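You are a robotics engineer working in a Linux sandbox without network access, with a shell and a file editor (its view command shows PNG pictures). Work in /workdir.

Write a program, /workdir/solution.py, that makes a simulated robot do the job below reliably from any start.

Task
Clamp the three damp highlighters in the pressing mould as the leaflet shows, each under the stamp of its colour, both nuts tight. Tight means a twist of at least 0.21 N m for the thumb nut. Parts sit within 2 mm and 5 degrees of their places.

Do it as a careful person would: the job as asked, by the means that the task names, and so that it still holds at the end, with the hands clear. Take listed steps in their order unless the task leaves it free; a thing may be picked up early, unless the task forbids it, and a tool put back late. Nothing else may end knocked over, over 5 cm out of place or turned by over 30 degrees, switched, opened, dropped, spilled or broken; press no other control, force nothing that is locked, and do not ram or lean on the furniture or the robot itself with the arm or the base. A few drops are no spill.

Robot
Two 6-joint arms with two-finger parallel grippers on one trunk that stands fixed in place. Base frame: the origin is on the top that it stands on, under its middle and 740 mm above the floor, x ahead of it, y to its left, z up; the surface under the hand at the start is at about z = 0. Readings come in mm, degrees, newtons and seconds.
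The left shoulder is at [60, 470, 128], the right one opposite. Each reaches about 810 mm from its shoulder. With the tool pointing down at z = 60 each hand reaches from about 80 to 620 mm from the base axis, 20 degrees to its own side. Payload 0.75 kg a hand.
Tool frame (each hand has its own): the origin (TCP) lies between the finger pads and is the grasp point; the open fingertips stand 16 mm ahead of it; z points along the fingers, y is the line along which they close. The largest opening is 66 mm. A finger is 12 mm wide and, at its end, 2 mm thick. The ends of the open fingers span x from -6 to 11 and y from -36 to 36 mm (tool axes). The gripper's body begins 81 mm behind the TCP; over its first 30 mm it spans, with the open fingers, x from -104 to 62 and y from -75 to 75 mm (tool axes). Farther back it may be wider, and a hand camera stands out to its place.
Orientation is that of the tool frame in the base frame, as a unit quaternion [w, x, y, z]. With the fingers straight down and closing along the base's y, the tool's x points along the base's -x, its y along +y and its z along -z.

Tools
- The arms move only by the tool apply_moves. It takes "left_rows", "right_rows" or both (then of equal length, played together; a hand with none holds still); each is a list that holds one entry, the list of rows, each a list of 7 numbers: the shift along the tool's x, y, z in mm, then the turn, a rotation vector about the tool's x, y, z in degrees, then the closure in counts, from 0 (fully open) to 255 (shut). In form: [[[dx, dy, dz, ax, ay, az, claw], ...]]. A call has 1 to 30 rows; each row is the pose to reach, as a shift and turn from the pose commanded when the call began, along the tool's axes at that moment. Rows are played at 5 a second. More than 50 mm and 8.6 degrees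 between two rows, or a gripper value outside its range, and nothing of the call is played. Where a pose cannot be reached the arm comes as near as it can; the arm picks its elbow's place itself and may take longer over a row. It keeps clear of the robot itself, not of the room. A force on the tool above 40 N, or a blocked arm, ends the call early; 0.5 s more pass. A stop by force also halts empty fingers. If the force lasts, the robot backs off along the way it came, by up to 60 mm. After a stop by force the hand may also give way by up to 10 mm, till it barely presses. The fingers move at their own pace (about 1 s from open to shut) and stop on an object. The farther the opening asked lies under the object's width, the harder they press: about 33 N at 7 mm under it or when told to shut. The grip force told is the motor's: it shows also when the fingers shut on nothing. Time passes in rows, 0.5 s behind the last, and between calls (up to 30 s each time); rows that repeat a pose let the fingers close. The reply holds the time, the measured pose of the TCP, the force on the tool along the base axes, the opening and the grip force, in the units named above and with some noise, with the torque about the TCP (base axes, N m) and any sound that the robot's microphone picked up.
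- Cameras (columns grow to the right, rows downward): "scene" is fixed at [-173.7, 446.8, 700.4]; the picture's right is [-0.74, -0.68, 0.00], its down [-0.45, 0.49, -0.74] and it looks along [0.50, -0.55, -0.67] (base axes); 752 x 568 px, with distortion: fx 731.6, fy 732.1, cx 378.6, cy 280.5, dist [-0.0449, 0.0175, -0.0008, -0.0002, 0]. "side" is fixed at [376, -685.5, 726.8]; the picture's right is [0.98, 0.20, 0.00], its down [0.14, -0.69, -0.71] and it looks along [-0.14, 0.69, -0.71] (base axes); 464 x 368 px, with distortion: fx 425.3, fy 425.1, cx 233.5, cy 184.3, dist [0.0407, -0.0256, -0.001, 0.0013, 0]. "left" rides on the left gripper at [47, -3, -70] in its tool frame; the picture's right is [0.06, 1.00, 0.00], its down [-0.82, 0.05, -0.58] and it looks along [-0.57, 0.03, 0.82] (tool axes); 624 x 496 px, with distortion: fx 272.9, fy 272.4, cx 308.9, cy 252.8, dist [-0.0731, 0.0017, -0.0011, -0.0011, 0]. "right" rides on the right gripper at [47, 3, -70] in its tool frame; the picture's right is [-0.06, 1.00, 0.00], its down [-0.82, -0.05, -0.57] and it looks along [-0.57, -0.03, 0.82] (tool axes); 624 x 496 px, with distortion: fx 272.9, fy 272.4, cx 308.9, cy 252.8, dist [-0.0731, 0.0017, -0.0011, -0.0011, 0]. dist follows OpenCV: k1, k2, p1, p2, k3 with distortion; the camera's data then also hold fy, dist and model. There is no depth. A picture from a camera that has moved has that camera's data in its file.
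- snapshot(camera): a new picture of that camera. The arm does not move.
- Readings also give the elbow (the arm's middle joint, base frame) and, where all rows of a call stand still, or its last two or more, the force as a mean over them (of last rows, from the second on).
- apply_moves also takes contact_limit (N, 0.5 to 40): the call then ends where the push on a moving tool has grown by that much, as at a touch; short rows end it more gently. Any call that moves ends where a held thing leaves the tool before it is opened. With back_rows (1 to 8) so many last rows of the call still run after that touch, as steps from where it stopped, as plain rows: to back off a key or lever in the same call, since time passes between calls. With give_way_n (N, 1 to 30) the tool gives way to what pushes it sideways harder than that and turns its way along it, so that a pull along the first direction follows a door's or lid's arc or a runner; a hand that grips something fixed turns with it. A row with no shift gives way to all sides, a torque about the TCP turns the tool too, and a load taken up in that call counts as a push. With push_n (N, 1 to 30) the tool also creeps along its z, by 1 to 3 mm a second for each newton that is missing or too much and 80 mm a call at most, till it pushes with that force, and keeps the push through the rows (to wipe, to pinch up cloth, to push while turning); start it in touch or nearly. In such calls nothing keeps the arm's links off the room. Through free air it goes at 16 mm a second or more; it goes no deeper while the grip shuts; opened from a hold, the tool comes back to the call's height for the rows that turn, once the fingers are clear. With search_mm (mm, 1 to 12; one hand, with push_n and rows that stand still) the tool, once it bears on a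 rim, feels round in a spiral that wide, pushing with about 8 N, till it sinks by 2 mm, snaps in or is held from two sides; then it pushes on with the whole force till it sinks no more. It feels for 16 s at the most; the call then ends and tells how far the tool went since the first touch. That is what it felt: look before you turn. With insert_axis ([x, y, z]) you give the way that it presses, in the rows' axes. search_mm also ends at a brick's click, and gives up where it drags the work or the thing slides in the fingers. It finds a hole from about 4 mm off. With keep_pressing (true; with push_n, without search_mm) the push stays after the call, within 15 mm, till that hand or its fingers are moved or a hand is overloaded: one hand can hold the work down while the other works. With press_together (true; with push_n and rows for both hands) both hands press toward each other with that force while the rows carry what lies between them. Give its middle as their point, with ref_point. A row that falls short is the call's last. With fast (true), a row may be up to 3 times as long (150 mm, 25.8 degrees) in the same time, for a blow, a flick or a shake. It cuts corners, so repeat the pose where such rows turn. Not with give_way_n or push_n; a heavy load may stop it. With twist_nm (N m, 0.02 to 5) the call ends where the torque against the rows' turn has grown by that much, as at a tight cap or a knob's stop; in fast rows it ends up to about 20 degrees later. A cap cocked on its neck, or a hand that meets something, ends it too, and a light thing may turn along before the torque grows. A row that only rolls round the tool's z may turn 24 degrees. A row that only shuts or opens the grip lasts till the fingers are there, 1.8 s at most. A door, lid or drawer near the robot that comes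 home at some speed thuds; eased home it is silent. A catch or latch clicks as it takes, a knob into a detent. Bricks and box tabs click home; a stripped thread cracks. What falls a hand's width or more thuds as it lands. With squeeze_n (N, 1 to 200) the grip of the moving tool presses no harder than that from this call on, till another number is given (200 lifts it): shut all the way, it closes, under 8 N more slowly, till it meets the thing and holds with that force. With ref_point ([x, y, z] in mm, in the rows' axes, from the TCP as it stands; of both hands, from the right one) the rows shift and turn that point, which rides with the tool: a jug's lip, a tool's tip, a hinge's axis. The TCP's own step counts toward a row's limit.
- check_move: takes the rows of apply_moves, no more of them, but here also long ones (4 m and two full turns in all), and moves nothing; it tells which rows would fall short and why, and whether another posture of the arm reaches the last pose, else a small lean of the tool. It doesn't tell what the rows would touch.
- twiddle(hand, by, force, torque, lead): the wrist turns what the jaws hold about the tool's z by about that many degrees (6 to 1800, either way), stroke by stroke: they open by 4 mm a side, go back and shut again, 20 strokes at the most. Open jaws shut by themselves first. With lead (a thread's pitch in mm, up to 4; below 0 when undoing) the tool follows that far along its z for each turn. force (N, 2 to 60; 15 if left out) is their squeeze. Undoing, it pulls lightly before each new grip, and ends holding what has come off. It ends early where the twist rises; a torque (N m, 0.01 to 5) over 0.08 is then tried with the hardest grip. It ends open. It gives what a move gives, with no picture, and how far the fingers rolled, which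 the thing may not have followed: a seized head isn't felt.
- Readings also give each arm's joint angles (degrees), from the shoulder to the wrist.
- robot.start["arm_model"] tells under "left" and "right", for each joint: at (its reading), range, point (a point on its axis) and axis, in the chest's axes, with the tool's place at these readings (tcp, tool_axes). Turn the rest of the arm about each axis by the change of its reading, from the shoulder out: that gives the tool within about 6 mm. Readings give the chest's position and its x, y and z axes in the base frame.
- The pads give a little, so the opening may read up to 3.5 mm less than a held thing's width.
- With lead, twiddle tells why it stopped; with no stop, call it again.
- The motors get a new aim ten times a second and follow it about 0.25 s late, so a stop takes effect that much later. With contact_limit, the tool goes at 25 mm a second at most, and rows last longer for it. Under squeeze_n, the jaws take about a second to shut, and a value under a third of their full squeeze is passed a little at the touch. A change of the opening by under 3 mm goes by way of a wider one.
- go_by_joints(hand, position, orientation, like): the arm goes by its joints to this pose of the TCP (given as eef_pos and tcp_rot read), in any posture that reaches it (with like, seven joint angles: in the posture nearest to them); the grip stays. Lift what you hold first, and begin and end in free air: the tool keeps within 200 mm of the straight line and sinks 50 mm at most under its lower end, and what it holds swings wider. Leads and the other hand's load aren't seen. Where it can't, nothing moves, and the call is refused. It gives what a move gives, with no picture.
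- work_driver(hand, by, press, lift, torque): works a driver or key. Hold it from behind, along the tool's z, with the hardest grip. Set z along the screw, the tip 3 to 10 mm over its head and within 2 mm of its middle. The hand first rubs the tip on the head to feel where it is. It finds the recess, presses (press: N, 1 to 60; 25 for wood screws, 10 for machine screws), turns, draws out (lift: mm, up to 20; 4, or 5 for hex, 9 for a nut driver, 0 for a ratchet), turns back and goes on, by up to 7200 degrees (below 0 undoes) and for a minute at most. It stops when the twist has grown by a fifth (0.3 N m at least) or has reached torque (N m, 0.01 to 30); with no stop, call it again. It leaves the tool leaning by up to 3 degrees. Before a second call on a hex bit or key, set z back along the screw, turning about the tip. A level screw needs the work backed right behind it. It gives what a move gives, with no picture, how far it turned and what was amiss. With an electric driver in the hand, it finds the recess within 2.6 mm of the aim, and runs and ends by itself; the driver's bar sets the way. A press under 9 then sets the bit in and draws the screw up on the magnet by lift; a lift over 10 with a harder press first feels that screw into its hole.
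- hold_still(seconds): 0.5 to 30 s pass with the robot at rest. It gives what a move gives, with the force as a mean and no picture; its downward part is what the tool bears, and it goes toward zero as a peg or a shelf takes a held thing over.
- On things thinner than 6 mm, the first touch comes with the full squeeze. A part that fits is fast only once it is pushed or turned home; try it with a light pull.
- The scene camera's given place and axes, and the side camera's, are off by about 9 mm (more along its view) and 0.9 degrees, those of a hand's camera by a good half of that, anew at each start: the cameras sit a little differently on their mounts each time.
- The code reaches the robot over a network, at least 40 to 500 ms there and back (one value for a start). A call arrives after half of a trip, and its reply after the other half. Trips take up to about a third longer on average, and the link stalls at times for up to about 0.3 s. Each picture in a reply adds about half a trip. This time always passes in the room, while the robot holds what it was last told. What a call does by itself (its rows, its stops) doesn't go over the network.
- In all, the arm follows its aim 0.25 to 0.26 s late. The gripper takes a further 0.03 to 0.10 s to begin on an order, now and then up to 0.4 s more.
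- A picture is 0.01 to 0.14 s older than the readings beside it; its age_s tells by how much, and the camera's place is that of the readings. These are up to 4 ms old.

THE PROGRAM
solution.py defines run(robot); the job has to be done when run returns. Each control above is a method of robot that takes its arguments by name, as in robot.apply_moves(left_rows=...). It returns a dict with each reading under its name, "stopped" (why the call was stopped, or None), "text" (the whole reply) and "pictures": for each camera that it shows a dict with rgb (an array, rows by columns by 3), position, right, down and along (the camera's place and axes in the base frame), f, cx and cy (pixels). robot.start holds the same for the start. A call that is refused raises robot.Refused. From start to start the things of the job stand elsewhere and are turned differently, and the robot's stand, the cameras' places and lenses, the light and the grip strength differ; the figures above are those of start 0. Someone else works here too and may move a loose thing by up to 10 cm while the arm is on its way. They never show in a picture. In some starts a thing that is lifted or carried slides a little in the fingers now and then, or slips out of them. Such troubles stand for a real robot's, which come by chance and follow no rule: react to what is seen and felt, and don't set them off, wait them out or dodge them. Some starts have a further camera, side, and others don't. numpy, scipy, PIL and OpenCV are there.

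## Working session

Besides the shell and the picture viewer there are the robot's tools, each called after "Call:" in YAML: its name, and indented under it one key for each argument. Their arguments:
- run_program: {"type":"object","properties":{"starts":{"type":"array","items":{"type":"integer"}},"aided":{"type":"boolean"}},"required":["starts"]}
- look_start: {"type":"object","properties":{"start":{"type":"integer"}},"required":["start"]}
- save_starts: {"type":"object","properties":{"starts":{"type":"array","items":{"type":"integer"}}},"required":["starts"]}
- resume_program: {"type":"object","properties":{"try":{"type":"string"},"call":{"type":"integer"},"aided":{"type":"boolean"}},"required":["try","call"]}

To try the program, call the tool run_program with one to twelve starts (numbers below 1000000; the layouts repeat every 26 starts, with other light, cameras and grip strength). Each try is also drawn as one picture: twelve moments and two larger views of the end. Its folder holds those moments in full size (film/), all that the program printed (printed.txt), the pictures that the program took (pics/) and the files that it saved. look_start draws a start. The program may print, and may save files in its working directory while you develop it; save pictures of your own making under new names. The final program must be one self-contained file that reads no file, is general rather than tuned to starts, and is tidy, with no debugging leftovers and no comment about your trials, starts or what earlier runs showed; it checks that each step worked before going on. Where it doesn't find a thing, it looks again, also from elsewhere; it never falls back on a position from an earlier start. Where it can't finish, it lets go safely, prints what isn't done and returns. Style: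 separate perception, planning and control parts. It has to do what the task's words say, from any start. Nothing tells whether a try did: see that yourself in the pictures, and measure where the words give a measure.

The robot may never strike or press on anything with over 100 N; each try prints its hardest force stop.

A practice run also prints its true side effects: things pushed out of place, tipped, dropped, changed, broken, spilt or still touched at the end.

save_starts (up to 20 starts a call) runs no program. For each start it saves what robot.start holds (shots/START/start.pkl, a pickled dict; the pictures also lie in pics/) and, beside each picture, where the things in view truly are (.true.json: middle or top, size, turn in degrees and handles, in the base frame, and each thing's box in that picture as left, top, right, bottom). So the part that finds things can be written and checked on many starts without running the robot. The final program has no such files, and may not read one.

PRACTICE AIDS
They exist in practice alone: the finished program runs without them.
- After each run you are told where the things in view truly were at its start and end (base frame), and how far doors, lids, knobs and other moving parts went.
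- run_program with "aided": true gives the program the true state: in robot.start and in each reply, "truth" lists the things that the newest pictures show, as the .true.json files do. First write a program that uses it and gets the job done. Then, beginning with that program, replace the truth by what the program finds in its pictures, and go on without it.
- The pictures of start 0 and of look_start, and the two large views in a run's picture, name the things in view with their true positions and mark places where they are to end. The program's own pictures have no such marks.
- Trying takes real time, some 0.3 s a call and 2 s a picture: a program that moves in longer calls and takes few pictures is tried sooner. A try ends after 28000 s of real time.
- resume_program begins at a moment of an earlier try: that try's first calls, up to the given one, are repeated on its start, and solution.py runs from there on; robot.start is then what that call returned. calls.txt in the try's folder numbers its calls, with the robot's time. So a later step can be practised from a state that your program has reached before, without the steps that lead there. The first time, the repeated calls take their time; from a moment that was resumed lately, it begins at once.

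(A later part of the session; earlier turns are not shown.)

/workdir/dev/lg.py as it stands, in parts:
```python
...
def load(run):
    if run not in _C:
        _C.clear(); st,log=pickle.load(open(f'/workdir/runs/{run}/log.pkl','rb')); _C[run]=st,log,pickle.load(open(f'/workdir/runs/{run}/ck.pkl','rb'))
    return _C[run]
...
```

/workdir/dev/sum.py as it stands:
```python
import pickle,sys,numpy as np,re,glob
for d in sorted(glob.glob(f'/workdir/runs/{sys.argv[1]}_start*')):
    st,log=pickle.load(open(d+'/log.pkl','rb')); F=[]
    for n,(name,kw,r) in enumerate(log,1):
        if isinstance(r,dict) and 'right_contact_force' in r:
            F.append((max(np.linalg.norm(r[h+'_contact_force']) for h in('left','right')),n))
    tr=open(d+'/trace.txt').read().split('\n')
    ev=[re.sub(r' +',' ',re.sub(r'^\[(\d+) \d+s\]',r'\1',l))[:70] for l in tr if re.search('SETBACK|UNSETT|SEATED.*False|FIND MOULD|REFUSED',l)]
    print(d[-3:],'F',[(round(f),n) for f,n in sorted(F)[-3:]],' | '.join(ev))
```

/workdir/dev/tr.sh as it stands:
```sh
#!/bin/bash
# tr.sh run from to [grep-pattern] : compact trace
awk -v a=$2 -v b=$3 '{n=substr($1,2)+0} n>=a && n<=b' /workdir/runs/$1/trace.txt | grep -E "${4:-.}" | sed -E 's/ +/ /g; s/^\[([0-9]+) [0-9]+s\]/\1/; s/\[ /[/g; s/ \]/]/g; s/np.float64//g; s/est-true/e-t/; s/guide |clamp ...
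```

Call:
run_program:
  starts: [221,222,128,129,130,203,213,224,225,204,118,124]
  aided: true

```text
start 221: the program ran to its end; ended at 785 s after 572 calls; force stops 0; side effects: none; picture: runs/027_start221/film.png
truly, at the start (base frame, mm): damp gold pan middle [380.0, 168.0, 19.0], turned 90.0 degrees; gold stamp middle [339.0, -224.0, 24.0], turned -32.0 degrees; damp rose pan middle [220.0, 168.0, 19.0], turned 90.0 degrees; rose stamp middle [140.0, -163.0, 20.0], turned -43.0 degrees; damp bronze pan middle [300.0, 168.0, 19.0], turned 90.0 degrees; bronze stamp middle [151.0, -243.0, 22.0], turned 166.0 degrees; guide plate middle [412.0, 12.0, 14.0], turned 82.0 degrees; clamp bar middle [153.0, 109.0, 10.0], turned -89.0 degrees; thumb nut middle [350.0, -352.0, 9.0], turned -15.0 degrees; thumb nut middle [431.0, -247.0, 17.0], turned -176.0 degrees; mould base middle [295.0, -10.0, 46.0], turned -90.0 degrees; grey work board middle [300.0, -10.0, 8.0], turned -90.0 degrees; mould leaflet middle [565.0, -10.0, 133.0], turned -90.0 degrees; white wash cloth middle [255.0, -442.0, 19.0]
truly, at the end (base frame, mm): damp gold pan middle [294.0, 41.0, 25.0], turned 15.0 degrees; gold stamp middle [294.0, 42.0, 45.0], turned 58.0 degrees; damp rose pan middle [294.0, -11.0, 25.0], turned 90.0 degrees; rose stamp middle [294.0, -10.0, 45.0], turned -44.0 degrees; damp bronze pan middle [294.0, -63.0, 25.0], turned 90.0 degrees; bronze stamp middle [295.0, -62.0, 45.0], turned 164.0 degrees; guide plate middle [294.0, -11.0, 30.0], turned 90.0 degrees; clamp bar middle [295.0, -10.0, 66.0], turned -90.0 degrees; thumb nut middle [295.0, 76.0, 80.0], turned -24.0 degrees; thumb nut middle [294.0, -98.0, 80.0], turned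 -106.0 degrees; white wash cloth middle [255.0, -442.0, 19.0]; mould base middle [294.0, -11.0, 46.0], turned -90.0 degrees; grey work board middle [300.0, -10.0, 8.0], turned -90.0 degrees; white tray middle [75.0, -662.0, 18.0], turned -90.0 degrees
Done: the mould is clamped.

start 222: the program ran to its end; ended at 833 s after 536 calls; force stops 0; side effects: none; picture: runs/027_start222/film.png
truly, at the start (base frame, mm): damp gold pan middle [380.0, 168.0, 19.0], turned 90.0 degrees; gold stamp middle [149.0, -171.0, 21.0], turned -113.0 degrees; damp rose pan middle [220.0, 168.0, 19.0], turned 90.0 degrees; rose stamp middle [395.0, -349.0, 16.0], turned 4.0 degrees; damp bronze pan middle [300.0, 168.0, 19.0], turned 90.0 degrees; bronze stamp middle [220.0, -182.0, 24.0], turned 90.0 degrees; guide plate middle [400.0, -10.0, 14.0], turned -90.0 degrees; clamp bar middle [115.0, 86.0, 5.0], turned 106.0 degrees; thumb nut middle [263.0, -328.0, 9.0], turned -111.0 degrees; thumb nut middle [202.0, -249.0, 17.0], turned -35.0 degrees; mould base middle [295.0, -10.0, 46.0], turned -90.0 degrees; grey work board middle [300.0, -10.0, 8.0], turned -90.0 degrees; mould leaflet middle [562.0, -18.0, 133.0], turned -91.0 degrees; white wash cloth middle [255.0, -442.0, 19.0]
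truly, at the end (base frame, mm): damp gold pan middle [295.0, 42.0, 25.0], turned 60.0 degrees; gold stamp middle [295.0, 43.0, 45.0], turned -87.0 degrees; damp rose pan middle [294.0, -10.0, 25.0], turned 91.0 degrees; rose stamp middle [294.0, -9.0, 45.0], turned 80.0 degrees; damp bronze pan middle [295.0, -62.0, 25.0], turned 91.0 degrees; bronze stamp middle [295.0, -62.0, 45.0], turned 105.0 degrees; guide plate middle [295.0, -10.0, 30.0], turned -90.0 degrees; clamp bar middle [295.0, -9.0, 66.0], turned 90.0 degrees; thumb nut middle [295.0, 77.0, 80.0], turned -167.0 degrees; thumb nut middle [294.0, -97.0, 80.0], turned 148.0 degrees; white wash cloth middle [255.0, -442.0, 19.0]; mould base middle [295.0, -10.0, 46.0], turned -90.0 degrees; grey work board middle [300.0, -10.0, 8.0], turned -90.0 degrees; white tray middle [75.0, -662.0, 18.0], turned -90.0 degrees
Done: the mould is clamped.

start 128: the program ran to its end; ended at 755 s after 577 calls; force stops 0; side effects: none; picture: runs/027_start128/film.png
truly, at the start (base frame, mm): damp gold pan middle [380.0, 168.0, 19.0], turned 90.0 degrees; gold stamp middle [201.0, -165.0, 24.0], turned -109.0 degrees; damp rose pan middle [220.0, 168.0, 19.0], turned 90.0 degrees; rose stamp middle [248.0, -313.0, 16.0], turned 111.0 degrees; damp bronze pan middle [300.0, 168.0, 19.0], turned 90.0 degrees; bronze stamp middle [411.0, -168.0, 24.0], turned 164.0 degrees; guide plate middle [400.0, -10.0, 14.0], turned -90.0 degrees; clamp bar middle [387.0, 255.0, 13.0], turned -5.0 degrees; thumb nut middle [313.0, -210.0, 17.0], turned -6.0 degrees; thumb nut middle [371.0, -344.0, 9.0], turned -160.0 degrees; mould base middle [295.0, -10.0, 46.0], turned -90.0 degrees; grey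 work board middle [300.0, -10.0, 8.0], turned -90.0 degrees; mould leaflet middle [565.0, -10.0, 133.0], turned -90.0 degrees; white wash cloth middle [255.0, -442.0, 19.0]
truly, at the end (base frame, mm): damp gold pan middle [295.0, 42.0, 25.0], turned 15.0 degrees; gold stamp middle [295.0, 43.0, 45.0], turned -66.0 degrees; damp rose pan middle [295.0, -10.0, 25.0], turned 91.0 degrees; rose stamp middle [295.0, -10.0, 45.0], turned 170.0 degrees; damp bronze pan middle [295.0, -62.0, 25.0], turned 75.0 degrees; bronze stamp middle [295.0, -61.0, 45.0], turned -166.0 degrees; guide plate middle [295.0, -9.0, 30.0], turned -90.0 degrees; clamp bar middle [295.0, -9.0, 66.0], turned -90.0 degrees; thumb nut middle [295.0, -97.0, 80.0], turned 122.0 degrees; thumb nut middle [295.0, 77.0, 80.0], turned -169.0 degrees; white wash cloth middle [255.0, -442.0, 19.0]; mould base middle [295.0, -10.0, 46.0], turned -90.0 degrees; grey work board middle [300.0, -10.0, 8.0], turned -90.0 degrees; white tray middle [75.0, -662.0, 18.0], turned -90.0 degrees
the gold stamp has moved
Done: the mould is clamped.

start 129: the program ran to its end; ended at 849 s after 642 calls; force stops 0; side effects: none; picture: runs/027_start129/film.png
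truly, at the start (base frame, mm): damp gold pan middle [430.0, 118.0, 19.0], turned 90.0 degrees; gold stamp middle [473.0, -248.0, 24.0], turned -152.0 degrees; damp rose pan middle [270.0, 118.0, 19.0], turned 90.0 degrees; rose stamp middle [196.0, -240.0, 21.0], turned 148.0 degrees; damp bronze pan middle [350.0, 118.0, 19.0], turned 90.0 degrees; bronze stamp middle [105.0, -20.0, 16.0], turned 45.0 degrees; guide plate middle [450.0, -60.0, 14.0], turned -90.0 degrees; clamp bar middle [245.0, -60.0, 13.0], turned -90.0 degrees; thumb nut middle [270.0, -327.0, 17.0], turned -17.0 degrees; thumb nut middle [294.0, -245.0, 17.0], turned -46.0 degrees; mould base middle [345.0, -60.0, 46.0], turned -90.0 degrees; grey work board middle [350.0, -60.0, 8.0], turned -90.0 degrees; mould leaflet middle [617.0, -47.0, 133.0], turned -90.0 degrees; white wash cloth middle [305.0, -492.0, 19.0]
truly, at the end (base frame, mm): damp gold pan middle [343.0, -8.0, 25.0], turned 16.0 degrees; gold stamp middle [344.0, -7.0, 45.0], turned -106.0 degrees; damp rose pan middle [344.0, -60.0, 25.0], turned 92.0 degrees; rose stamp middle [344.0, -59.0, 45.0], turned 148.0 degrees; damp bronze pan middle [344.0, -112.0, 25.0], turned 77.0 degrees; bronze stamp middle [345.0, -111.0, 45.0], turned -14.0 degrees; guide plate middle [343.0, -59.0, 30.0], turned -90.0 degrees; clamp bar middle [344.0, -60.0, 66.0], turned -90.0 degrees; thumb nut middle [343.0, 27.0, 80.0], turned -40.0 degrees; thumb nut middle [343.0, -147.0, 80.0], turned 82.0 degrees; white wash cloth middle [305.0, -492.0, 19.0]; mould base middle [343.0, -60.0, 46.0], turned -90.0 degrees; grey work board middle [350.0, -60.0, 8.0], turned -90.0 degrees; white tray middle [125.0, -712.0, 18.0], turned -90.0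 degrees
Done: the mould is clamped.

start 130: the program ran to its end; ended at 840 s after 609 calls; force stops 0; side effects: none; picture: runs/027_start130/film.png
truly, at the start (base frame, mm): damp gold pan middle [380.0, 168.0, 19.0], turned 90.0 degrees; gold stamp middle [409.0, -196.0, 24.0], turned -56.0 degrees; damp rose pan middle [220.0, 168.0, 19.0], turned 90.0 degrees; rose stamp middle [433.0, -296.0, 22.0], turned 137.0 degrees; damp bronze pan middle [300.0, 168.0, 19.0], turned 90.0 degrees; bronze stamp middle [117.0, -206.0, 16.0], turned 38.0 degrees; guide plate middle [400.0, -10.0, 14.0], turned -90.0 degrees; clamp bar middle [195.0, -10.0, 13.0], turned -90.0 degrees; thumb nut middle [103.0, -329.0, 9.0], turned -165.0 degrees; thumb nut middle [308.0, -274.0, 17.0], turned 81.0 degrees; mould base middle [295.0, -10.0, 46.0], turned -90.0 degrees; grey work board middle [300.0, -10.0, 8.0], turned -90.0 degrees; mould leaflet middle [559.0, 52.0, 133.0], turned -89.0 degrees; white wash cloth middle [255.0, -442.0, 19.0]
truly, at the end (base frame, mm): damp gold pan middle [296.0, 42.0, 25.0], turned 61.0 degrees; gold stamp middle [296.0, 42.0, 45.0], turned 48.0 degrees; damp rose pan middle [295.0, -10.0, 25.0], turned 91.0 degrees; rose stamp middle [295.0, -9.0, 45.0], turned -160.0 degrees; damp bronze pan middle [295.0, -62.0, 25.0], turned 75.0 degrees; bronze stamp middle [295.0, -62.0, 45.0], turned 38.0 degrees; guide plate middle [296.0, -10.0, 30.0], turned -90.0 degrees; clamp bar middle [295.0, -10.0, 66.0], turned -90.0 degrees; thumb nut middle [295.0, -97.0, 80.0], turned -115.0 degrees; thumb nut middle [296.0, 77.0, 80.0], turned 70.0 degrees; white wash cloth middle [255.0, -442.0, 19.0]; mould base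 middle [295.0, -10.0, 46.0], turned -90.0 degrees; grey work board middle [300.0, -10.0, 8.0], turned -90.0 degrees; white tray middle [75.0, -662.0, 18.0], turned -90.0 degrees
the gold pan has slipped out
Done: the mould is clamped.

start 203: the program ran to its end; ended at 252 s after 137 calls; force stops 0; side effects: none; picture: runs/027_start203/film.png
truly, at the start (base frame, mm): damp gold pan middle [380.0, 118.0, 19.0], turned 90.0 degrees; gold stamp middle [170.0, -371.0, 16.0], turned -158.0 degrees; damp rose pan middle [220.0, 118.0, 19.0], turned 90.0 degrees; rose stamp middle [372.0, -420.0, 16.0], turned 99.0 degrees; damp bronze pan middle [300.0, 118.0, 19.0], turned 90.0 degrees; bronze stamp middle [367.0, -207.0, 24.0], turned -30.0 degrees; guide plate middle [116.0, 92.0, 10.0], turned -79.0 degrees; clamp bar middle [195.0, -60.0, 13.0], turned -90.0 degrees; thumb nut middle [305.0, -375.0, 9.0], turned 25.0 degrees; thumb nut middle [410.0, -120.0, 17.0], turned -159.0 degrees; mould base middle [295.0, -60.0, 46.0], turned -90.0 degrees; grey work board middle [300.0, -60.0, 8.0], turned -90.0 degrees; mould leaflet middle [561.0, -91.0, 133.0], turned -89.0 degrees; white wash cloth middle [255.0, -492.0, 19.0]
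truly, at the end (base frame, mm): damp gold pan middle [295.0, -8.0, 26.0], turned 76.0 degrees; gold stamp middle [170.0, -371.0, 16.0], turned -158.0 degrees; damp rose pan middle [295.0, -60.0, 26.0], turned 90.0 degrees; rose stamp middle [372.0, -420.0, 16.0], turned 99.0 degrees; damp bronze pan middle [377.0, -60.0, 12.0], turned 86.0 degrees; bronze stamp middle [367.0, -207.0, 24.0], turned -30.0 degrees; guide plate middle [116.0, 92.0, 10.0], turned -79.0 degrees; clamp bar middle [195.0, -60.0, 13.0], turned -90.0 degrees; thumb nut middle [305.0, -375.0, 9.0], turned 25.0 degrees; thumb nut middle [410.0, -120.0, 17.0], turned -159.0 degrees; white wash cloth middle [255.0, -492.0, 19.0]; mould base middle [295.0, -60.0, 46.0], turned -90.0 degrees; grey work board middle [300.0, -60.0, 8.0], turned -90.0 degrees; mould leaflet middle [561.0, -91.0, 133.0], turned -89.0 degrees
stopped in row 10 (right hand): the held thing left the tool; the commanded pose is now the measured one
Stopped: the bronze pan was not found
Not done: the bronze pan is not in its place; the guide plate is not in its place; the gold stamp is not in its place; the rose stamp is not in its place; the bronze stamp is not in its place; the clamp bar is not in its place; the first nut is not in its place; the second nut is not in its place; the nuts are not tight

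start 213: the program ran to its end; ended at 863 s after 587 calls; force stops 0; side effects: none; picture: runs/027_start213/film.png
truly, at the start (base frame, mm): damp gold pan middle [380.0, 168.0, 19.0], turned 90.0 degrees; gold stamp middle [488.0, -312.0, 16.0], turned 120.0 degrees; damp rose pan middle [220.0, 168.0, 19.0], turned 90.0 degrees; rose stamp middle [376.0, -158.0, 24.0], turned 10.0 degrees; damp bronze pan middle [300.0, 168.0, 19.0], turned 90.0 degrees; bronze stamp middle [176.0, -261.0, 24.0], turned 164.0 degrees; guide plate middle [400.0, -10.0, 14.0], turned -90.0 degrees; clamp bar middle [195.0, -10.0, 13.0], turned -90.0 degrees; thumb nut middle [374.0, -275.0, 17.0], turned 84.0 degrees; thumb nut middle [118.0, -34.0, 9.0], turned -127.0 degrees; mould base middle [295.0, -10.0, 46.0], turned -90.0 degrees; grey work board middle [300.0, -10.0, 8.0], turned -90.0 degrees; mould leaflet middle [561.0, -36.0, 133.0], turned -89.0 degrees
truly, at the end (base frame, mm): damp gold pan middle [295.0, 42.0, 25.0], turned 63.0 degrees; gold stamp middle [295.0, 42.0, 45.0], turned 179.0 degrees; damp rose pan middle [295.0, -11.0, 25.0], turned 90.0 degrees; rose stamp middle [295.0, -9.0, 45.0], turned 86.0 degrees; damp bronze pan middle [295.0, -63.0, 25.0], turned 75.0 degrees; bronze stamp middle [295.0, -62.0, 45.0], turned 178.0 degrees; guide plate middle [295.0, -10.0, 30.0], turned -90.0 degrees; clamp bar middle [295.0, -11.0, 66.0], turned -90.0 degrees; thumb nut middle [295.0, -97.0, 80.0], turned -151.0 degrees; thumb nut middle [295.0, 77.0, 80.0], turned 133.0 degrees; white wash cloth middle [255.0, -442.0, 19.0]; mould base middle [295.0, -10.0, 46.0], turned -90.0 degrees; grey work board middle [300.0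, -10.0, 8.0], turned -90.0 degrees; white tray middle [75.0, -662.0, 18.0], turned -90.0 degrees
stopped in row 16 (left hand): the held thing left the tool; the commanded pose is now the measured one
Done: the mould is clamped.

start 224: the program ran to its end; ended at 842 s after 672 calls; force stops 0; side effects: none; picture: runs/027_start224/film.png
truly, at the start (base frame, mm): damp gold pan middle [380.0, 168.0, 19.0], turned 90.0 degrees; gold stamp middle [383.0, -204.0, 24.0], turned 124.0 degrees; damp rose pan middle [220.0, 168.0, 19.0], turned 90.0 degrees; rose stamp middle [104.0, -174.0, 16.0], turned 136.0 degrees; damp bronze pan middle [300.0, 168.0, 19.0], turned 90.0 degrees; bronze stamp middle [176.0, -266.0, 24.0], turned -30.0 degrees; guide plate middle [410.0, 31.0, 14.0], turned -98.0 degrees; clamp bar middle [195.0, -10.0, 13.0], turned -90.0 degrees; thumb nut middle [323.0, -182.0, 17.0], turned -171.0 degrees; thumb nut middle [364.0, -376.0, 9.0], turned 54.0 degrees; mould base middle [295.0, -10.0, 46.0], turned -90.0 degrees; grey work board middle [300.0, -10.0, 8.0], turned -90.0 degrees; mould leaflet middle [565.0, -10.0, 133.0], turned -90.0 degrees; white wash cloth middle [255.0, -442.0, 19.0]
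truly, at the end (base frame, mm): damp gold pan middle [295.0, 42.0, 25.0], turned 60.0 degrees; gold stamp middle [295.0, 42.0, 45.0], turned -161.0 degrees; damp rose pan middle [296.0, -10.0, 25.0], turned 91.0 degrees; rose stamp middle [295.0, -10.0, 45.0], turned 135.0 degrees; damp bronze pan middle [296.0, -62.0, 25.0], turned 75.0 degrees; bronze stamp middle [296.0, -62.0, 45.0], turned -15.0 degrees; guide plate middle [295.0, -10.0, 30.0], turned -90.0 degrees; clamp bar middle [296.0, -10.0, 66.0], turned -90.0 degrees; thumb nut middle [295.0, 77.0, 80.0], turned -170.0 degrees; thumb nut middle [295.0, -97.0, 80.0], turned 168.0 degrees; white wash cloth middle [255.0, -442.0, 19.0]; mould base middle [295.0, -10.0, 46.0], turned -90.0 degrees; grey work board middle [300.0, -10.0, 8.0], turned -90.0 degrees; white tray middle [75.0, -662.0, 18.0], turned -90.0 degrees
the guide plate does not go in
Done: the mould is clamped.

start 225: the program ran to its end; ended at 820 s after 609 calls; force stops 0; side effects: none; picture: runs/027_start225/film.png
truly, at the start (base frame, mm): damp gold pan middle [430.0, 118.0, 19.0], turned 90.0 degrees; gold stamp middle [112.0, -183.0, 16.0], turned -11.0 degrees; damp rose pan middle [270.0, 118.0, 19.0], turned 90.0 degrees; rose stamp middle [266.0, -215.0, 24.0], turned 120.0 degrees; damp bronze pan middle [350.0, 118.0, 19.0], turned 90.0 degrees; bronze stamp middle [336.0, -214.0, 24.0], turned 11.0 degrees; guide plate middle [450.0, -60.0, 14.0], turned -90.0 degrees; clamp bar middle [194.0, -28.0, 11.0], turned 105.0 degrees; thumb nut middle [266.0, -146.0, 17.0], turned -1.0 degrees; thumb nut middle [435.0, -316.0, 17.0], turned -121.0 degrees; mould base middle [345.0, -60.0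, 46.0], turned -90.0 degrees; grey work board middle [350.0, -60.0, 8.0], turned -90.0 degrees; mould leaflet middle [615.0, -60.0, 133.0], turned -90.0 degrees; white wash cloth middle [305.0, -492.0, 19.0]
truly, at the end (base frame, mm): damp gold pan middle [345.0, -8.0, 25.0], turned 15.0 degrees; gold stamp middle [345.0, -7.0, 45.0], turned -11.0 degrees; damp rose pan middle [344.0, -60.0, 25.0], turned 91.0 degrees; rose stamp middle [345.0, -59.0, 45.0], turned 135.0 degrees; damp bronze pan middle [345.0, -112.0, 25.0], turned 105.0 degrees; bronze stamp middle [345.0, -111.0, 45.0], turned 42.0 degrees; guide plate middle [345.0, -59.0, 30.0], turned -90.0 degrees; clamp bar middle [345.0, -60.0, 66.0], turned 90.0 degrees; thumb nut middle [344.0, 27.0, 80.0], turned -78.0 degrees; thumb nut middle [345.0, -147.0, 80.0], turned 89.0 degrees; white wash cloth middle [305.0, -492.0, 19.0]; mould base middle [345.0, -60.0, 46.0], turned -90.0 degrees; grey work board middle [350.0, -60.0, 8.0], turned -90.0 degrees; white tray middle [125.0, -712.0, 18.0], turned -90.0 degrees
the second nut has moved
Done: the mould is clamped.

start 204: the program ran to its end; ended at 760 s after 597 calls; force stops 0; side effects: none; picture: runs/027_start204/film.png
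truly, at the start (base frame, mm): damp gold pan middle [380.0, 168.0, 19.0], turned 90.0 degrees; gold stamp middle [313.0, -288.0, 24.0], turned 2.0 degrees; damp rose pan middle [220.0, 168.0, 19.0], turned 90.0 degrees; rose stamp middle [424.0, -309.0, 20.0], turned -64.0 degrees; damp bronze pan middle [300.0, 168.0, 19.0], turned 90.0 degrees; bronze stamp middle [189.0, -156.0, 24.0], turned -57.0 degrees; guide plate middle [400.0, -10.0, 14.0], turned -90.0 degrees; clamp bar middle [195.0, -10.0, 13.0], turned -90.0 degrees; thumb nut middle [370.0, -194.0, 17.0], turned 10.0 degrees; thumb nut middle [249.0, -238.0, 17.0], turned 169.0 degrees; mould base middle [295.0, -10.0, 46.0], turned -90.0 degrees; grey work board middle [300.0, -10.0, 8.0], turned -90.0 degrees; mould leaflet middle [562.0, 12.0, 133.0], turned -91.0 degrees; white wash cloth middle [255.0, -442.0, 19.0]
truly, at the end (base frame, mm): damp gold pan middle [295.0, 42.0, 25.0], turned 60.0 degrees; gold stamp middle [296.0, 43.0, 45.0], turned 92.0 degrees; damp rose pan middle [295.0, -10.0, 25.0], turned 91.0 degrees; rose stamp middle [296.0, -9.0, 45.0], turned 26.0 degrees; damp bronze pan middle [295.0, -61.0, 25.0], turned 75.0 degrees; bronze stamp middle [296.0, -61.0, 45.0], turned -27.0 degrees; guide plate middle [296.0, -9.0, 30.0], turned -90.0 degrees; clamp bar middle [296.0, -10.0, 66.0], turned -90.0 degrees; thumb nut middle [295.0, -97.0, 80.0], turned 127.0 degrees; thumb nut middle [295.0, 77.0, 80.0], turned 127.0 degrees; white wash cloth middle [255.0, -442.0, 19.0]; mould base middle [295.0, -10.0, 46.0], turned -90.0 degrees; grey work board middle [300.0, -10.0, 8.0], turned -90.0 degrees; white tray middle [75.0, -662.0, 18.0], turned -90.0 degrees
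Done: the mould is clamped.

start 118: the program ran to its end; ended at 840 s after 601 calls; force stops 0; side effects: none; picture: runs/027_start118/film.png
truly, at the start (base frame, mm): damp gold pan middle [380.0, 168.0, 19.0], turned 90.0 degrees; gold stamp middle [149.0, -171.0, 21.0], turned -113.0 degrees; damp rose pan middle [220.0, 168.0, 19.0], turned 90.0 degrees; rose stamp middle [395.0, -349.0, 16.0], turned 4.0 degrees; damp bronze pan middle [300.0, 168.0, 19.0], turned 90.0 degrees; bronze stamp middle [220.0, -182.0, 24.0], turned 90.0 degrees; guide plate middle [400.0, -10.0, 14.0], turned -90.0 degrees; clamp bar middle [115.0, 86.0, 5.0], turned 107.0 degrees; thumb nut middle [264.0, -328.0, 9.0], turned -111.0 degrees; thumb nut middle [202.0, -249.0, 17.0], turned -35.0 degrees; mould base middle [295.0, -10.0, 46.0], turned -90.0 degrees; grey work board middle [300.0, -10.0, 8.0], turned -90.0 degrees; mould leaflet middle [562.0, -18.0, 133.0], turned -91.0 degrees; white wash cloth middle [255.0, -442.0, 19.0]
truly, at the end (base frame, mm): damp gold pan middle [294.0, 42.0, 25.0], turned 60.0 degrees; gold stamp middle [294.0, 41.0, 45.0], turned -100.0 degrees; damp rose pan middle [294.0, -10.0, 25.0], turned 91.0 degrees; rose stamp middle [294.0, -9.0, 45.0], turned 65.0 degrees; damp bronze pan middle [294.0, -62.0, 25.0], turned 75.0 degrees; bronze stamp middle [295.0, -61.0, 45.0], turned 106.0 degrees; guide plate middle [294.0, -10.0, 30.0], turned -90.0 degrees; clamp bar middle [294.0, -9.0, 66.0], turned 90.0 degrees; thumb nut middle [294.0, -97.0, 80.0], turned 117.0 degrees; thumb nut middle [294.0, 77.0, 80.0], turned -139.0 degrees; white wash cloth middle [255.0, -442.0, 19.0]; mould base middle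 [294.0, -10.0, 46.0], turned -90.0 degrees; grey work board middle [300.0, -10.0, 8.0], turned -90.0 degrees; white tray middle [75.0, -662.0, 18.0], turned -90.0 degrees
Done: the mould is clamped.

start 124: the program ran to its end; ended at 828 s after 617 calls; force stops 0; side effects: none; picture: runs/027_start124/film.png
truly, at the start (base frame, mm): damp gold pan middle [380.0, 168.0, 19.0], turned 90.0 degrees; gold stamp middle [307.0, -237.0, 24.0], turned -92.0 degrees; damp rose pan middle [220.0, 168.0, 19.0], turned 90.0 degrees; rose stamp middle [400.0, -318.0, 16.0], turned 90.0 degrees; damp bronze pan middle [300.0, 168.0, 19.0], turned 90.0 degrees; bronze stamp middle [90.0, 35.0, 16.0], turned -150.0 degrees; guide plate middle [400.0, -10.0, 14.0], turned -90.0 degrees; clamp bar middle [206.0, 4.0, 13.0], turned -100.0 degrees; thumb nut middle [260.0, -152.0, 17.0], turned -153.0 degrees; thumb nut middle [162.0, -188.0, 17.0], turned -108.0 degrees; mould base middle [295.0, -10.0, 46.0], turned -90.0 degrees; grey work board middle [300.0, -10.0, 8.0], turned -90.0 degrees; mould leaflet middle [559.0, -14.0, 133.0], turned -89.0 degrees; white wash cloth middle [255.0, -442.0, 19.0]
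truly, at the end (base frame, mm): damp gold pan middle [296.0, 42.0, 25.0], turned 75.0 degrees; gold stamp middle [296.0, 44.0, 45.0], turned -21.0 degrees; damp rose pan middle [296.0, -9.0, 25.0], turned 90.0 degrees; rose stamp middle [296.0, -9.0, 45.0], turned -137.0 degrees; damp bronze pan middle [296.0, -61.0, 25.0], turned 75.0 degrees; bronze stamp middle [296.0, -60.0, 45.0], turned 130.0 degrees; guide plate middle [296.0, -9.0, 30.0], turned -90.0 degrees; clamp bar middle [296.0, -10.0, 66.0], turned -90.0 degrees; thumb nut middle [296.0, 78.0, 80.0], turned 144.0 degrees; thumb nut middle [296.0, -96.0, 80.0], turned -62.0 degrees; white wash cloth middle [255.0, -442.0, 19.0]; mould base middle [296.0, -9.0, 46.0], turned -90.0 degrees; grey work board middle [300.0, -10.0, 8.0], turned -90.0 degrees; white tray middle [75.0, -662.0, 18.0], turned -90.0 degrees
the guide plate has moved
Done: the mould is clamped.
```

```bash
cd /workdir; cp dev/final_024.py solution.py; python3 dev/sum.py 027; W=170 dev/tr.sh 027_start203 55 140 | grep -v "nudge"; python3 - <<'EOF'
import pickle
st,log=pickle.load(open('/workdir/runs/027_start203/log.pkl','rb')); last=None
for n,(name,kw,r) in enumerate(log,1):
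    for x in (r.get('truth') or []) if isinstance(r,dict) else []:
        if 'bronze pan' in x['name'] and (x['centre'],x['tilt'])!=last: last=(x['centre'],x['tilt']); print(n,x)
EOF
ls runs/027_start203/pics | grep png | tr '\n' ' '
```

```text
118 F [(10, 180), (11, 136), (12, 125)] 137 SEATED gold stamp False ([1.45, 0.01], 'in mould [-53.1 1. 21.5]', | 143 SEATED gold stamp False ([1.28, 0.04], 'in mould [-53. 0.8 21.5]', | 220 UNSETTLED [ 0.6 -0.3] 0.50 1.50
124 F [(12, 97), (12, 359), (13, 595)] 95 SETBACK the guide plate has moved | 170 UNSETTLED [ 0.5 -0.3] 0.50 1.50 | 207 SEATED rose stamp False ([1.04, 0.02], 'in mould [-1. 0.3 21.5]',  | 212 SEATED rose stamp False ([1.26, 0.05], 'in mould [-1.2 0.2 21.5]',
128 F [(10, 234), (10, 245), (10, 490)] 119 UNSETTLED [ 0.6 -0.7] 0.50 1.50 | 134 SETBACK the gold stamp has moved
129 F [(11, 512), (12, 513), (12, 53)] 64 UNSETTLED [0.5 0.1] 0.45 1.30 | 233 UNSETTLED [0.9 0.2] 0.50 1.50 | 317 UNSETTLED [ 0.7 -0.8] 0.50 1.50
130 F [(11, 173), (11, 164), (11, 162)] 28 SETBACK the gold pan has slipped out | 174 SEATED gold stamp False ([1.03, 0.01], 'in mould [-52.6 0.8 21.5]' | 250 UNSETTLED [0.6 0. ] 0.45 1.30
203 F [(8, 52), (9, 122), (9, 27)] 98 SETBACK stopped in row 10 (right hand): the held thing left the too
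204 F [(10, 153), (10, 90), (10, 500)] 186 SEATED rose stamp False ([1.07, 0.05], 'in mould [-0.9 0.5 21.5]', | 191 SEATED rose stamp False ([1.29, 0.06], 'in mould [-1.2 0.5 21.6]', | 304 UNSETTLED [0.3 1.6] 0.81 1.30
213 F [(9, 150), (10, 539), (12, 288)] 26 SETBACK stopped in row 16 (left hand): the held thing left the tool | 164 UNSETTLED [0.9 0.1] 0.50 1.50 | 234 UNSETTLED [1.5 0.4] 0.50 1.50
221 F [(11, 123), (12, 551), (12, 126)] 144 UNSETTLED [0.4 2.5] 0.45 1.30
222 F [(12, 209), (12, 120), (12, 123)] 
224 F [(10, 117), (10, 84), (13, 326)] 135 SETBACK the guide plate does not go in
225 F [(11, 328), (12, 76), (12, 548)] 206 SEATED rose stamp False ([1.03, 0.02], 'in mould [-0.7 0.8 21.5]', | 326 UNSETTLED [0.3 1.6] 0.81 1.30 | 387 SETBACK the second nut has moved
55 held rose pan 1.00 [-3.2 -0. -20.5] yaw 0.1 tilt [7.7 -0.4] w 42.80 | e-t [-3.9 -2.2 -0.4] ttilt 1 tz [34.0, 43.0]
64 move left 4 [291.2 -62.8 76.] err [-0.8 -1.5 -0.1 0. 0.3 -0.] F [-0.1, -0.2, -1.8]
65 SEATED rose pan True ([0.35, -0.42], 'in mould [0.2 -0.3 13.1]', (0.3)) | true rel [0. 0. -20.] tilt 0
65 === STEP 2 bronze pan cpu 8.50
65 choose bronze pan left lean 8 spot [387. -2.2]
67 move left 10 [298.9 116.6 106.] err [-0.4 -0.2 -2.6 0.1 0.1 0.1] F [0.0, 0.7, 2.6]
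68 reloc bronze pan 1.00 [297.8 115.5 14.4] yaw -60.0 tilt [0.2 -0.2] | e-t [-2.2 -2.5 -0.6] ttilt 0 tz [15.0, 23.0]
69 move left 3 [298.1 115. 53.9] err [0. 1.1 -0.8 0. -0.1 -0.] F [1.1, -0.9, 1.5]
70 reloc bronze pan 1.00 [297.6 115.6 14.7] yaw -60.0 tilt [0.3 -0.3] | e-t [-2.4 -2.4 -0.3] ttilt 0 tz [15.0, 23.0]
71 move left 2 [298. 115. 45.3] err [-0.5 1.9 -1.9 0.4 0.4 -0.] F [-1.4, 1.4, 1.0]
73 move left 2 [298. 115. 37.1] err [0.7 -0.4 0.8 -0. 0.2 0.1] F [0.3, -0.7, 2.3]
76 move left 2 [297.9 115. 48.8] err [0.5 -0.3 1. -0.2 -0.2 -0.1] F [0.6, -0.9, -3.2]
77 held bronze pan 1.00 [-3.2 -0. -19.9] yaw 0.0 tilt [7.4 0.] w 42.60 | e-t [-1.9 -2.8 -0.1] ttilt 0 tz [30.0, 38.0]
78 move left 11 [387.3 -2.7 42.2] err [-0.1 0.9 -0.2 0.3 0.2 -0.1] F [-1.4, 0.9, 1.4]
79 held bronze pan 1.00 [-3.4 -0.1 -19.7] yaw 0.0 tilt [7.8 0.1] w 42.60 | e-t [-2.9 -3.1 0.3] ttilt 0 tz [22.0, 30.0]
80 move left 3 [387.4 -2.8 32.] err [-0.6 -1.1 -0.2 0.1 -0.1 -0.2] F [0.6, -1.1, 1.0]
83 move left 4 [388.1 -3.1 58.2] err [0.9 -0.6 0.2 -0.2 -0.2 0.1] F [0.5, 0.2, -2.9]
84 reloc bronze pan 1.00 [387.5 -2.1 7.5] yaw -60.4 tilt [0.2 -0.1] | e-t [-2.5 -2.1 -0.5] ttilt 0 tz [8.0, 16.0]
84 choose bronze pan right lean 8 spot None
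85 move left 20 [220. 330. 200.] err [0.4 -1.9 -0.5 0.2 0. -0.3] F [3.1, -3.4, 0.7]
87 move right 17 [388. -1.8 98.1] err [-0.1 0.2 4.1 0.2 -0.1 0.1] F [1.2, 1.2, 1.2]
88 reloc bronze pan 1.00 [387.9 -1. 6.9] yaw 44.6 tilt [0.3 0.2] | e-t [-2. -1. -1.1] ttilt 0 tz [8.0, 16.0]
89 move right 3 [388.4 -0.5 46.8] err [0.1 0.1 1.3 0.3 -0. 0.1] F [1.5, 1.0, 1.5]
90 reloc bronze pan 1.00 [388.2 -1.1 7.3] yaw 44.6 tilt [0.5 0.3] | e-t [-1.8 -1.1 -0.7] ttilt 0 tz [8.0, 16.0]
91 move right 3 [388.8 -0.6 37.9] err [-0. -0.2 0. 0.1 -0.1 0.2] F [-0.7, -1.1, 1.1]
92 move right 3 [388.8 -0.6 29.7] err [0.4 0.3 2.1 0.3 -0.3 0.1] F [0.5, 2.1, 1.9]
96 move right 2 [389.6 0.7 44.8] err [0.3 0.2 -0.9 0.2 -0.1 -0.2] F [0.5, 0.0, -3.5]
97 held bronze pan 1.00 [-5.7 -0. -22.6] yaw 0.3 tilt [8.7 0.4] w 42.60 | e-t [-1.9 -1.5 -1.3] ttilt 0 tz [21.0, 30.0]
98 reply apply_moves stopped in row 10 (right hand): the held thing left the tool; the commanded pose is now the measured one | stopped in row 10 (right hand): the held t
98 move right 12 [292.5 -111.6 61.6] err [31.4 37.5 14.8 0.6 -0.3 -9.9] F [-2.7, -4.4, 0.0]
98 SETBACK stopped in row 10 (right hand): the held thing left the tool; the commanded pose is now the measured one
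100 move right 7 [325.5 -73.3 130.] err [3.7 2.1 -5.2 -1. 0.3 -0.6] F [-0.6, -1.2, -3.3]
101 move right 6 [318.1 -87.7 165.] err [2.7 2.3 -4.4 -0.8 0.2 -0.4] F [-3.2, -5.3, -2.1]
102 find bronze pan (False,) None 
102 find bronze pan (True,) None 
102 find bronze pan (True,) None 
102 find bronze pan (True,) None 
102 find bronze pan (True,) None 
103 move right 14 [341. -87.3 165.] err [-0.5 -0.1 -0.7 -0.2 -0. -0.2] F [-4.8, -4.0, -2.5]
104 find bronze pan (False,) None 
104 find bronze pan (True,) None 
104 find bronze pan (True,) None 
104 find bronze pan (True,) None 
104 find bronze pan (True,) None 
105 move right 25 [309.8 -66.3 165.] err [1. 1.9 -0.9 0.2 0.1 0.1] F [-1.7, -3.5, 0.3]
106 find bronze pan (False,) None 
106 find bronze pan (True,) None 
106 find bronze pan (True,) None 
106 find bronze pan (True,) None 
106 find bronze pan (True,) None 
107 move right 14 [220. -330. 200.] err [1.2 0.2 -1.2 0.2 -0.1 0.] F [2.1, 3.4, 1.7]
108 move left 8 [330. 170. 250.] err [-0.4 -2.1 -3.6 0.4 0.4 -0.3] F [-3.8, 3.7, -3.0]
110 move left 13 [300. 130. 170.] err [-0.7 -1.5 -3.6 0.6 0.5 -0.] F [0.5, -1.0, 1.6]
112 move left 16 [170. 170. 250.] err [0.5 -1.6 -3.9 0.6 0.1 -0.2] F [2.3, -3.4, 1.8]
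114 move left 8 [220. 330. 200.] err [-0.8 -1. -2.7 0.3 0.2 0.] F [0.8, -2.9, 2.2]
115 move right 6 [340. -260. 250.] err [0.4 -0.8 -2.4 -0.3 0.3 0.1] F [-3.7, -2.3, -1.9]
117 move right 10 [300. -110. 170.] err [-0.8 -1. -0.9 -0.2 0. -0.4] F [-2.7, -4.8, -1.0]
119 move right 15 [170. -250. 250.] err [0. 0.6 0.2 -0.1 0.1 0.2] F [1.6, 4.2, 2.7]
121 move right 7 [220. -330. 200.] err [1.3 -0.7 0.2 0.1 0.1 -0.2] F [2.5, 3.4, 2.5]
121 find bronze pan () None 
122 move left 12 [380. 60. 200.] err [0.8 -1.2 -0.9 0.1 0.2 -0.] F [-5.3, 6.2, -3.9]
124 move left 15 [250. 250. 220.] err [0.6 -1.4 -0.9 0.2 0.1 -0.5] F [2.2, -3.4, 0.8]
127 move left 29 [230. 100. 220.] err [0.2 -0.5 -2.5 0.5 0.1 -0.4] F [-0.8, 3.4, -2.4]
129 move left 15 [220. 330. 200.] err [0.3 -1. -1.1 -0. -0.1 -0.2] F [2.8, -1.9, 0.4]
130 move right 7 [400. -330. 200.] err [-1.1 0.1 -1.4 0. 0. 0.2] F [-4.4, -2.0, -2.3]
132 move right 12 [260. -330. 230.] err [1.2 -0.2 0.5 0.4 -0.2 -0.2] F [4.1, 1.9, 0.5]
135 move right 37 [250. -140. 220.] err [-0.1 -0.3 -0.1 -0.1 0. -0.2] F [-1.2, -4.3, -3.0]
137 move right 19 [220. -330. 200.] err [0.3 0.2 0.7 -0.1 0.1 0.2] F [3.1, 3.4, 1.8]
137 find bronze pan () None 
137 Traceback (most recent call last):
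137 cpu 14.30
1 {'name': 'damp bronze pan', 'centre': [300.0, 118.0, 19.0], 'size': [44.0, 44.0, 8.0], 'yaw': 90.0, 'tilt': 0, 'foot_top_z': [15.0, 23.0]}
76 {'name': 'damp bronze pan', 'centre': [300.0, 118.0, 34.0], 'size': [44.0, 44.0, 8.0], 'yaw': 90.0, 'tilt': 0, 'foot_top_z': [30.0, 38.0]}
78 {'name': 'damp bronze pan', 'centre': [390.0, 2.0, 26.0], 'size': [44.0, 44.0, 8.0], 'yaw': 89.0, 'tilt': 0, 'foot_top_z': [22.0, 30.0]}
80 {'name': 'damp bronze pan', 'centre': [389.0, 0.0, 16.0], 'size': [44.0, 44.0, 8.0], 'yaw': 89.0, 'tilt': 1, 'foot_top_z': [11.0, 20.0]}
81 {'name': 'damp bronze pan', 'centre': [390.0, 0.0, 13.0], 'size': [44.0, 44.0, 8.0], 'yaw': 89.0, 'tilt': 1, 'foot_top_z': [8.0, 17.0]}
82 {'name': 'damp bronze pan', 'centre': [390.0, 0.0, 12.0], 'size': [44.0, 44.0, 8.0], 'yaw': 89.0, 'tilt': 0, 'foot_top_z': [8.0, 16.0]}
95 {'name': 'damp bronze pan', 'centre': [390.0, 1.0, 12.0], 'size': [44.0, 44.0, 8.0], 'yaw': 90.0, 'tilt': 0, 'foot_top_z': [8.0, 16.0]}
96 {'name': 'damp bronze pan', 'centre': [390.0, 1.0, 25.0], 'size': [44.0, 44.0, 8.0], 'yaw': 89.0, 'tilt': 0, 'foot_top_z': [21.0, 29.0]}
97 {'name': 'damp bronze pan', 'centre': [390.0, 1.0, 26.0], 'size': [44.0, 44.0, 8.0], 'yaw': 89.0, 'tilt': 0, 'foot_top_z': [21.0, 30.0]}
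98 {'name': 'damp bronze pan', 'centre': [377.0, -60.0, 12.0], 'size': [44.0, 44.0, 8.0], 'yaw': 86.0, 'tilt': 180, 'foot_top_z': [8.0, 16.0]}
000_left.png 000_right.png 000_scene.png 000_side.png 002_left.png 005_left.png 007_left.png 011_right.png 014_right.png 016_right.png 022_left.png 025_left.png 033_left.png 036_left.png 038_left.png 049_left.png 052_left.png 055_left.png 064_left.png 067_left.png 069_left.png 081_left.png 085_left.png 087_left.png 095_left.png 098_left.png 103_left.png 109_right.png 111_right.png 119_right.png 125_right.png 128_right.png 130_right.png 134_left.png 136_left.png 139_left.png 142_right.png 144_right.png 147_right.png 150_left.png 153_left.png 156_left.png 160_right.png 162_right.png 166_right.png 
```

View /workdir/runs/027_start203/film.png

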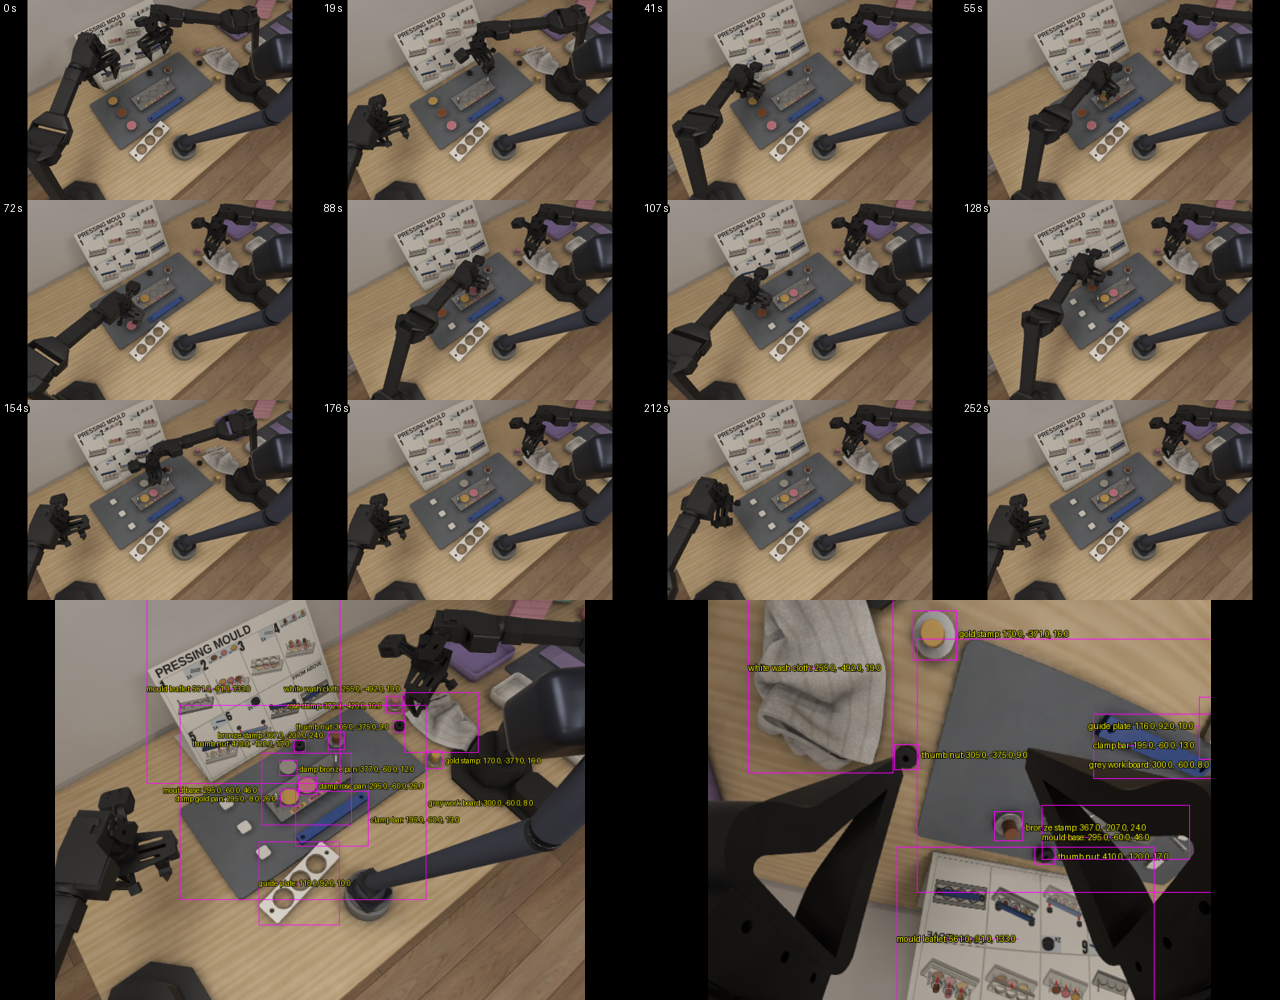

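```bash
cd /workdir; W=150 dev/tr.sh 027_start224 84 175 'held|PROBE|reloc|choose|SEATED' | head -40
```

```text
85 reloc plate 1.00 [410.3 29.7 8.5] yaw -98.2 tilt [0.1 0.3] | e-t [0.3 -1.2 0.5] ttilt 0 tz [8.0, 20.0]
87 reloc plate 1.00 [410.4 29.7 8.6] yaw -98.2 tilt [-0.1 0.1] | e-t [0.4 -1.3 0.6] ttilt 0 tz [8.0, 20.0]
95 held plate 1.00 [-2.2 0. -20.2] yaw -0.1 tilt [-0.1 -0.1] w 55.50 | e-t [0.2 -1.8 0.4] ttilt 0 tz [20.0, 32.0]
97 held plate 0.99 [-2.2 -0. -20.2] yaw -0.1 tilt [-0. -0.] w 55.50 | e-t [0.4 -0.4 0.6] ttilt 0 tz [97.0, 109.0]
99 held plate 0.99 [-2.2 -0. -20.2] yaw -0.1 tilt [-0.1 -0.1] w 55.50 | e-t [0.1 -0.5 1.] ttilt 0 tz [89.0, 102.0]
103 held plate 0.99 [-2.2 -0. -20.2] yaw -0.1 tilt [-0.3 -0.1] w 55.50 | e-t [0.6 -0.6 0.3] ttilt 0 tz [82.0, 95.0]
103 PROBE plate beside 1.18 over entry -0.70 F [-0.5, 1.1, 1.5]
105 held plate 0.99 [-2.2 -0. -20.2] yaw -0.1 tilt [-0.3 -0.1] w 55.50 | e-t [0. -0.6 1.1] ttilt 0 tz [88.0, 100.0]
113 held plate 0.99 [-2.2 -0. -20.3] yaw -0.1 tilt [0.1 -0.] w 55.50 | e-t [-0.5 -1.2 0.2] ttilt 0 tz [82.0, 95.0]
113 PROBE plate beside 1.60 over entry -0.86 F [-1.7, 3.0, 4.4]
115 held plate 0.99 [-2.2 -0. -20.3] yaw -0.1 tilt [0.1 -0.1] w 55.50 | e-t [-0.1 -0.5 1.1] ttilt 0 tz [89.0, 102.0]
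118 held plate 0.99 [-2.2 -0. -20.2] yaw -0.1 tilt [-0.3 0.] w 55.50 | e-t [-0.5 -0.7 0.9] ttilt 0 tz [82.0, 94.0]
118 PROBE plate beside 1.23 over entry -1.20 F [-4.3, 8.6, 1.3]
120 held plate 0.99 [-2.2 -0. -20.2] yaw -0.1 tilt [-0.3 -0.1] w 55.50 | e-t [0.1 -0.5 0.3] ttilt 0 tz [90.0, 103.0]
124 held plate 0.99 [-2.2 -0. -20.2] yaw -0.1 tilt [-0.3 -0.] w 55.50 | e-t [-0.6 -0.8 0.7] ttilt 1 tz [77.0, 95.0]
124 PROBE plate beside 0.63 over entry -1.55 F [-0.6, 3.1, -0.7]
126 held plate 0.99 [-2.2 -0. -20.3] yaw -0.1 tilt [-0.3 -0.1] w 55.50 | e-t [0.2 -1.1 1.] ttilt 0 tz [90.0, 102.0]
130 held plate 0.99 [-2.2 -0. -20.2] yaw -0.1 tilt [-0.4 -0.] w 55.50 | e-t [0.4 -0.8 0.7] ttilt 1 tz [82.0, 96.0]
130 PROBE plate beside 1.12 over entry -0.02 F [-3.6, 7.3, 0.2]
132 held plate 0.99 [-2.1 -0. -20.3] yaw -0.1 tilt [-0.4 0.] w 55.50 | e-t [0.2 -0.3 1.1] ttilt 1 tz [92.0, 106.0]
135 held plate 0.99 [-2.1 -0. -20.3] yaw -0.1 tilt [-0.4 -0.1] w 55.50 | e-t [-0.3 -0.4 1.] ttilt 0 tz [80.0, 94.0]
135 PROBE plate beside 0.76 over entry -1.60 F [-0.8, 1.1, 0.0]
137 held plate 1.00 [-2.2 0. -20.2] yaw -0.1 tilt [-0.4 -0.] w 55.50 | e-t [1. -1.4 0.6] ttilt 0 tz [23.0, 36.0]
142 reloc plate 1.00 [389.7 27.2 8.3] yaw -90.6 tilt [0. 0.1] | e-t [0.7 -1.8 0.3] ttilt 0 tz [8.0, 20.0]
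142 choose plate left lean 0 spot None
145 reloc plate 1.00 [389.7 27.6 8.3] yaw -90.6 tilt [0.1 0.2] | e-t [0.7 -1.4 0.3] ttilt 0 tz [8.0, 20.0]
147 reloc plate 1.00 [389.7 27.3 8.3] yaw -90.6 tilt [0. 0.1] | e-t [0.7 -1.7 0.3] ttilt 0 tz [8.0, 20.0]
154 held plate 1.00 [-2.6 0. -21.2] yaw -0.0 tilt [-0.4 -0.2] w 55.80 | e-t [0.7 -1.9 0.5] ttilt 0 tz [21.0, 34.0]
156 held plate 0.99 [-2.5 -0. -21.3] yaw -0.0 tilt [-0.3 -0.2] w 55.80 | e-t [-0.3 -0.5 0.7] ttilt 0 tz [98.0, 110.0]
158 held plate 0.99 [-2.5 -0. -21.3] yaw -0.0 tilt [-0.4 -0.2] w 55.80 | e-t [-0.5 -0.3 0.7] ttilt 0 tz [88.0, 102.0]
165 held plate 0.99 [-2.5 0. -21.3] yaw -0.0 tilt [-0.8 -0.2] w 55.80 | e-t [-0.5 -1.3 0.2] ttilt 1 tz [76.0, 91.0]
165 PROBE plate beside 0.72 over entry -4.81 F [-2.7, 5.6, -2.1]
173 SEATED plate True ([0.28, 0.21], 'in mould [-0.2 -0.1 16.1]', (0.1)) | true rel [0. 0. -16.] tilt 0
173 choose gold stamp right lean 0 spot None
```

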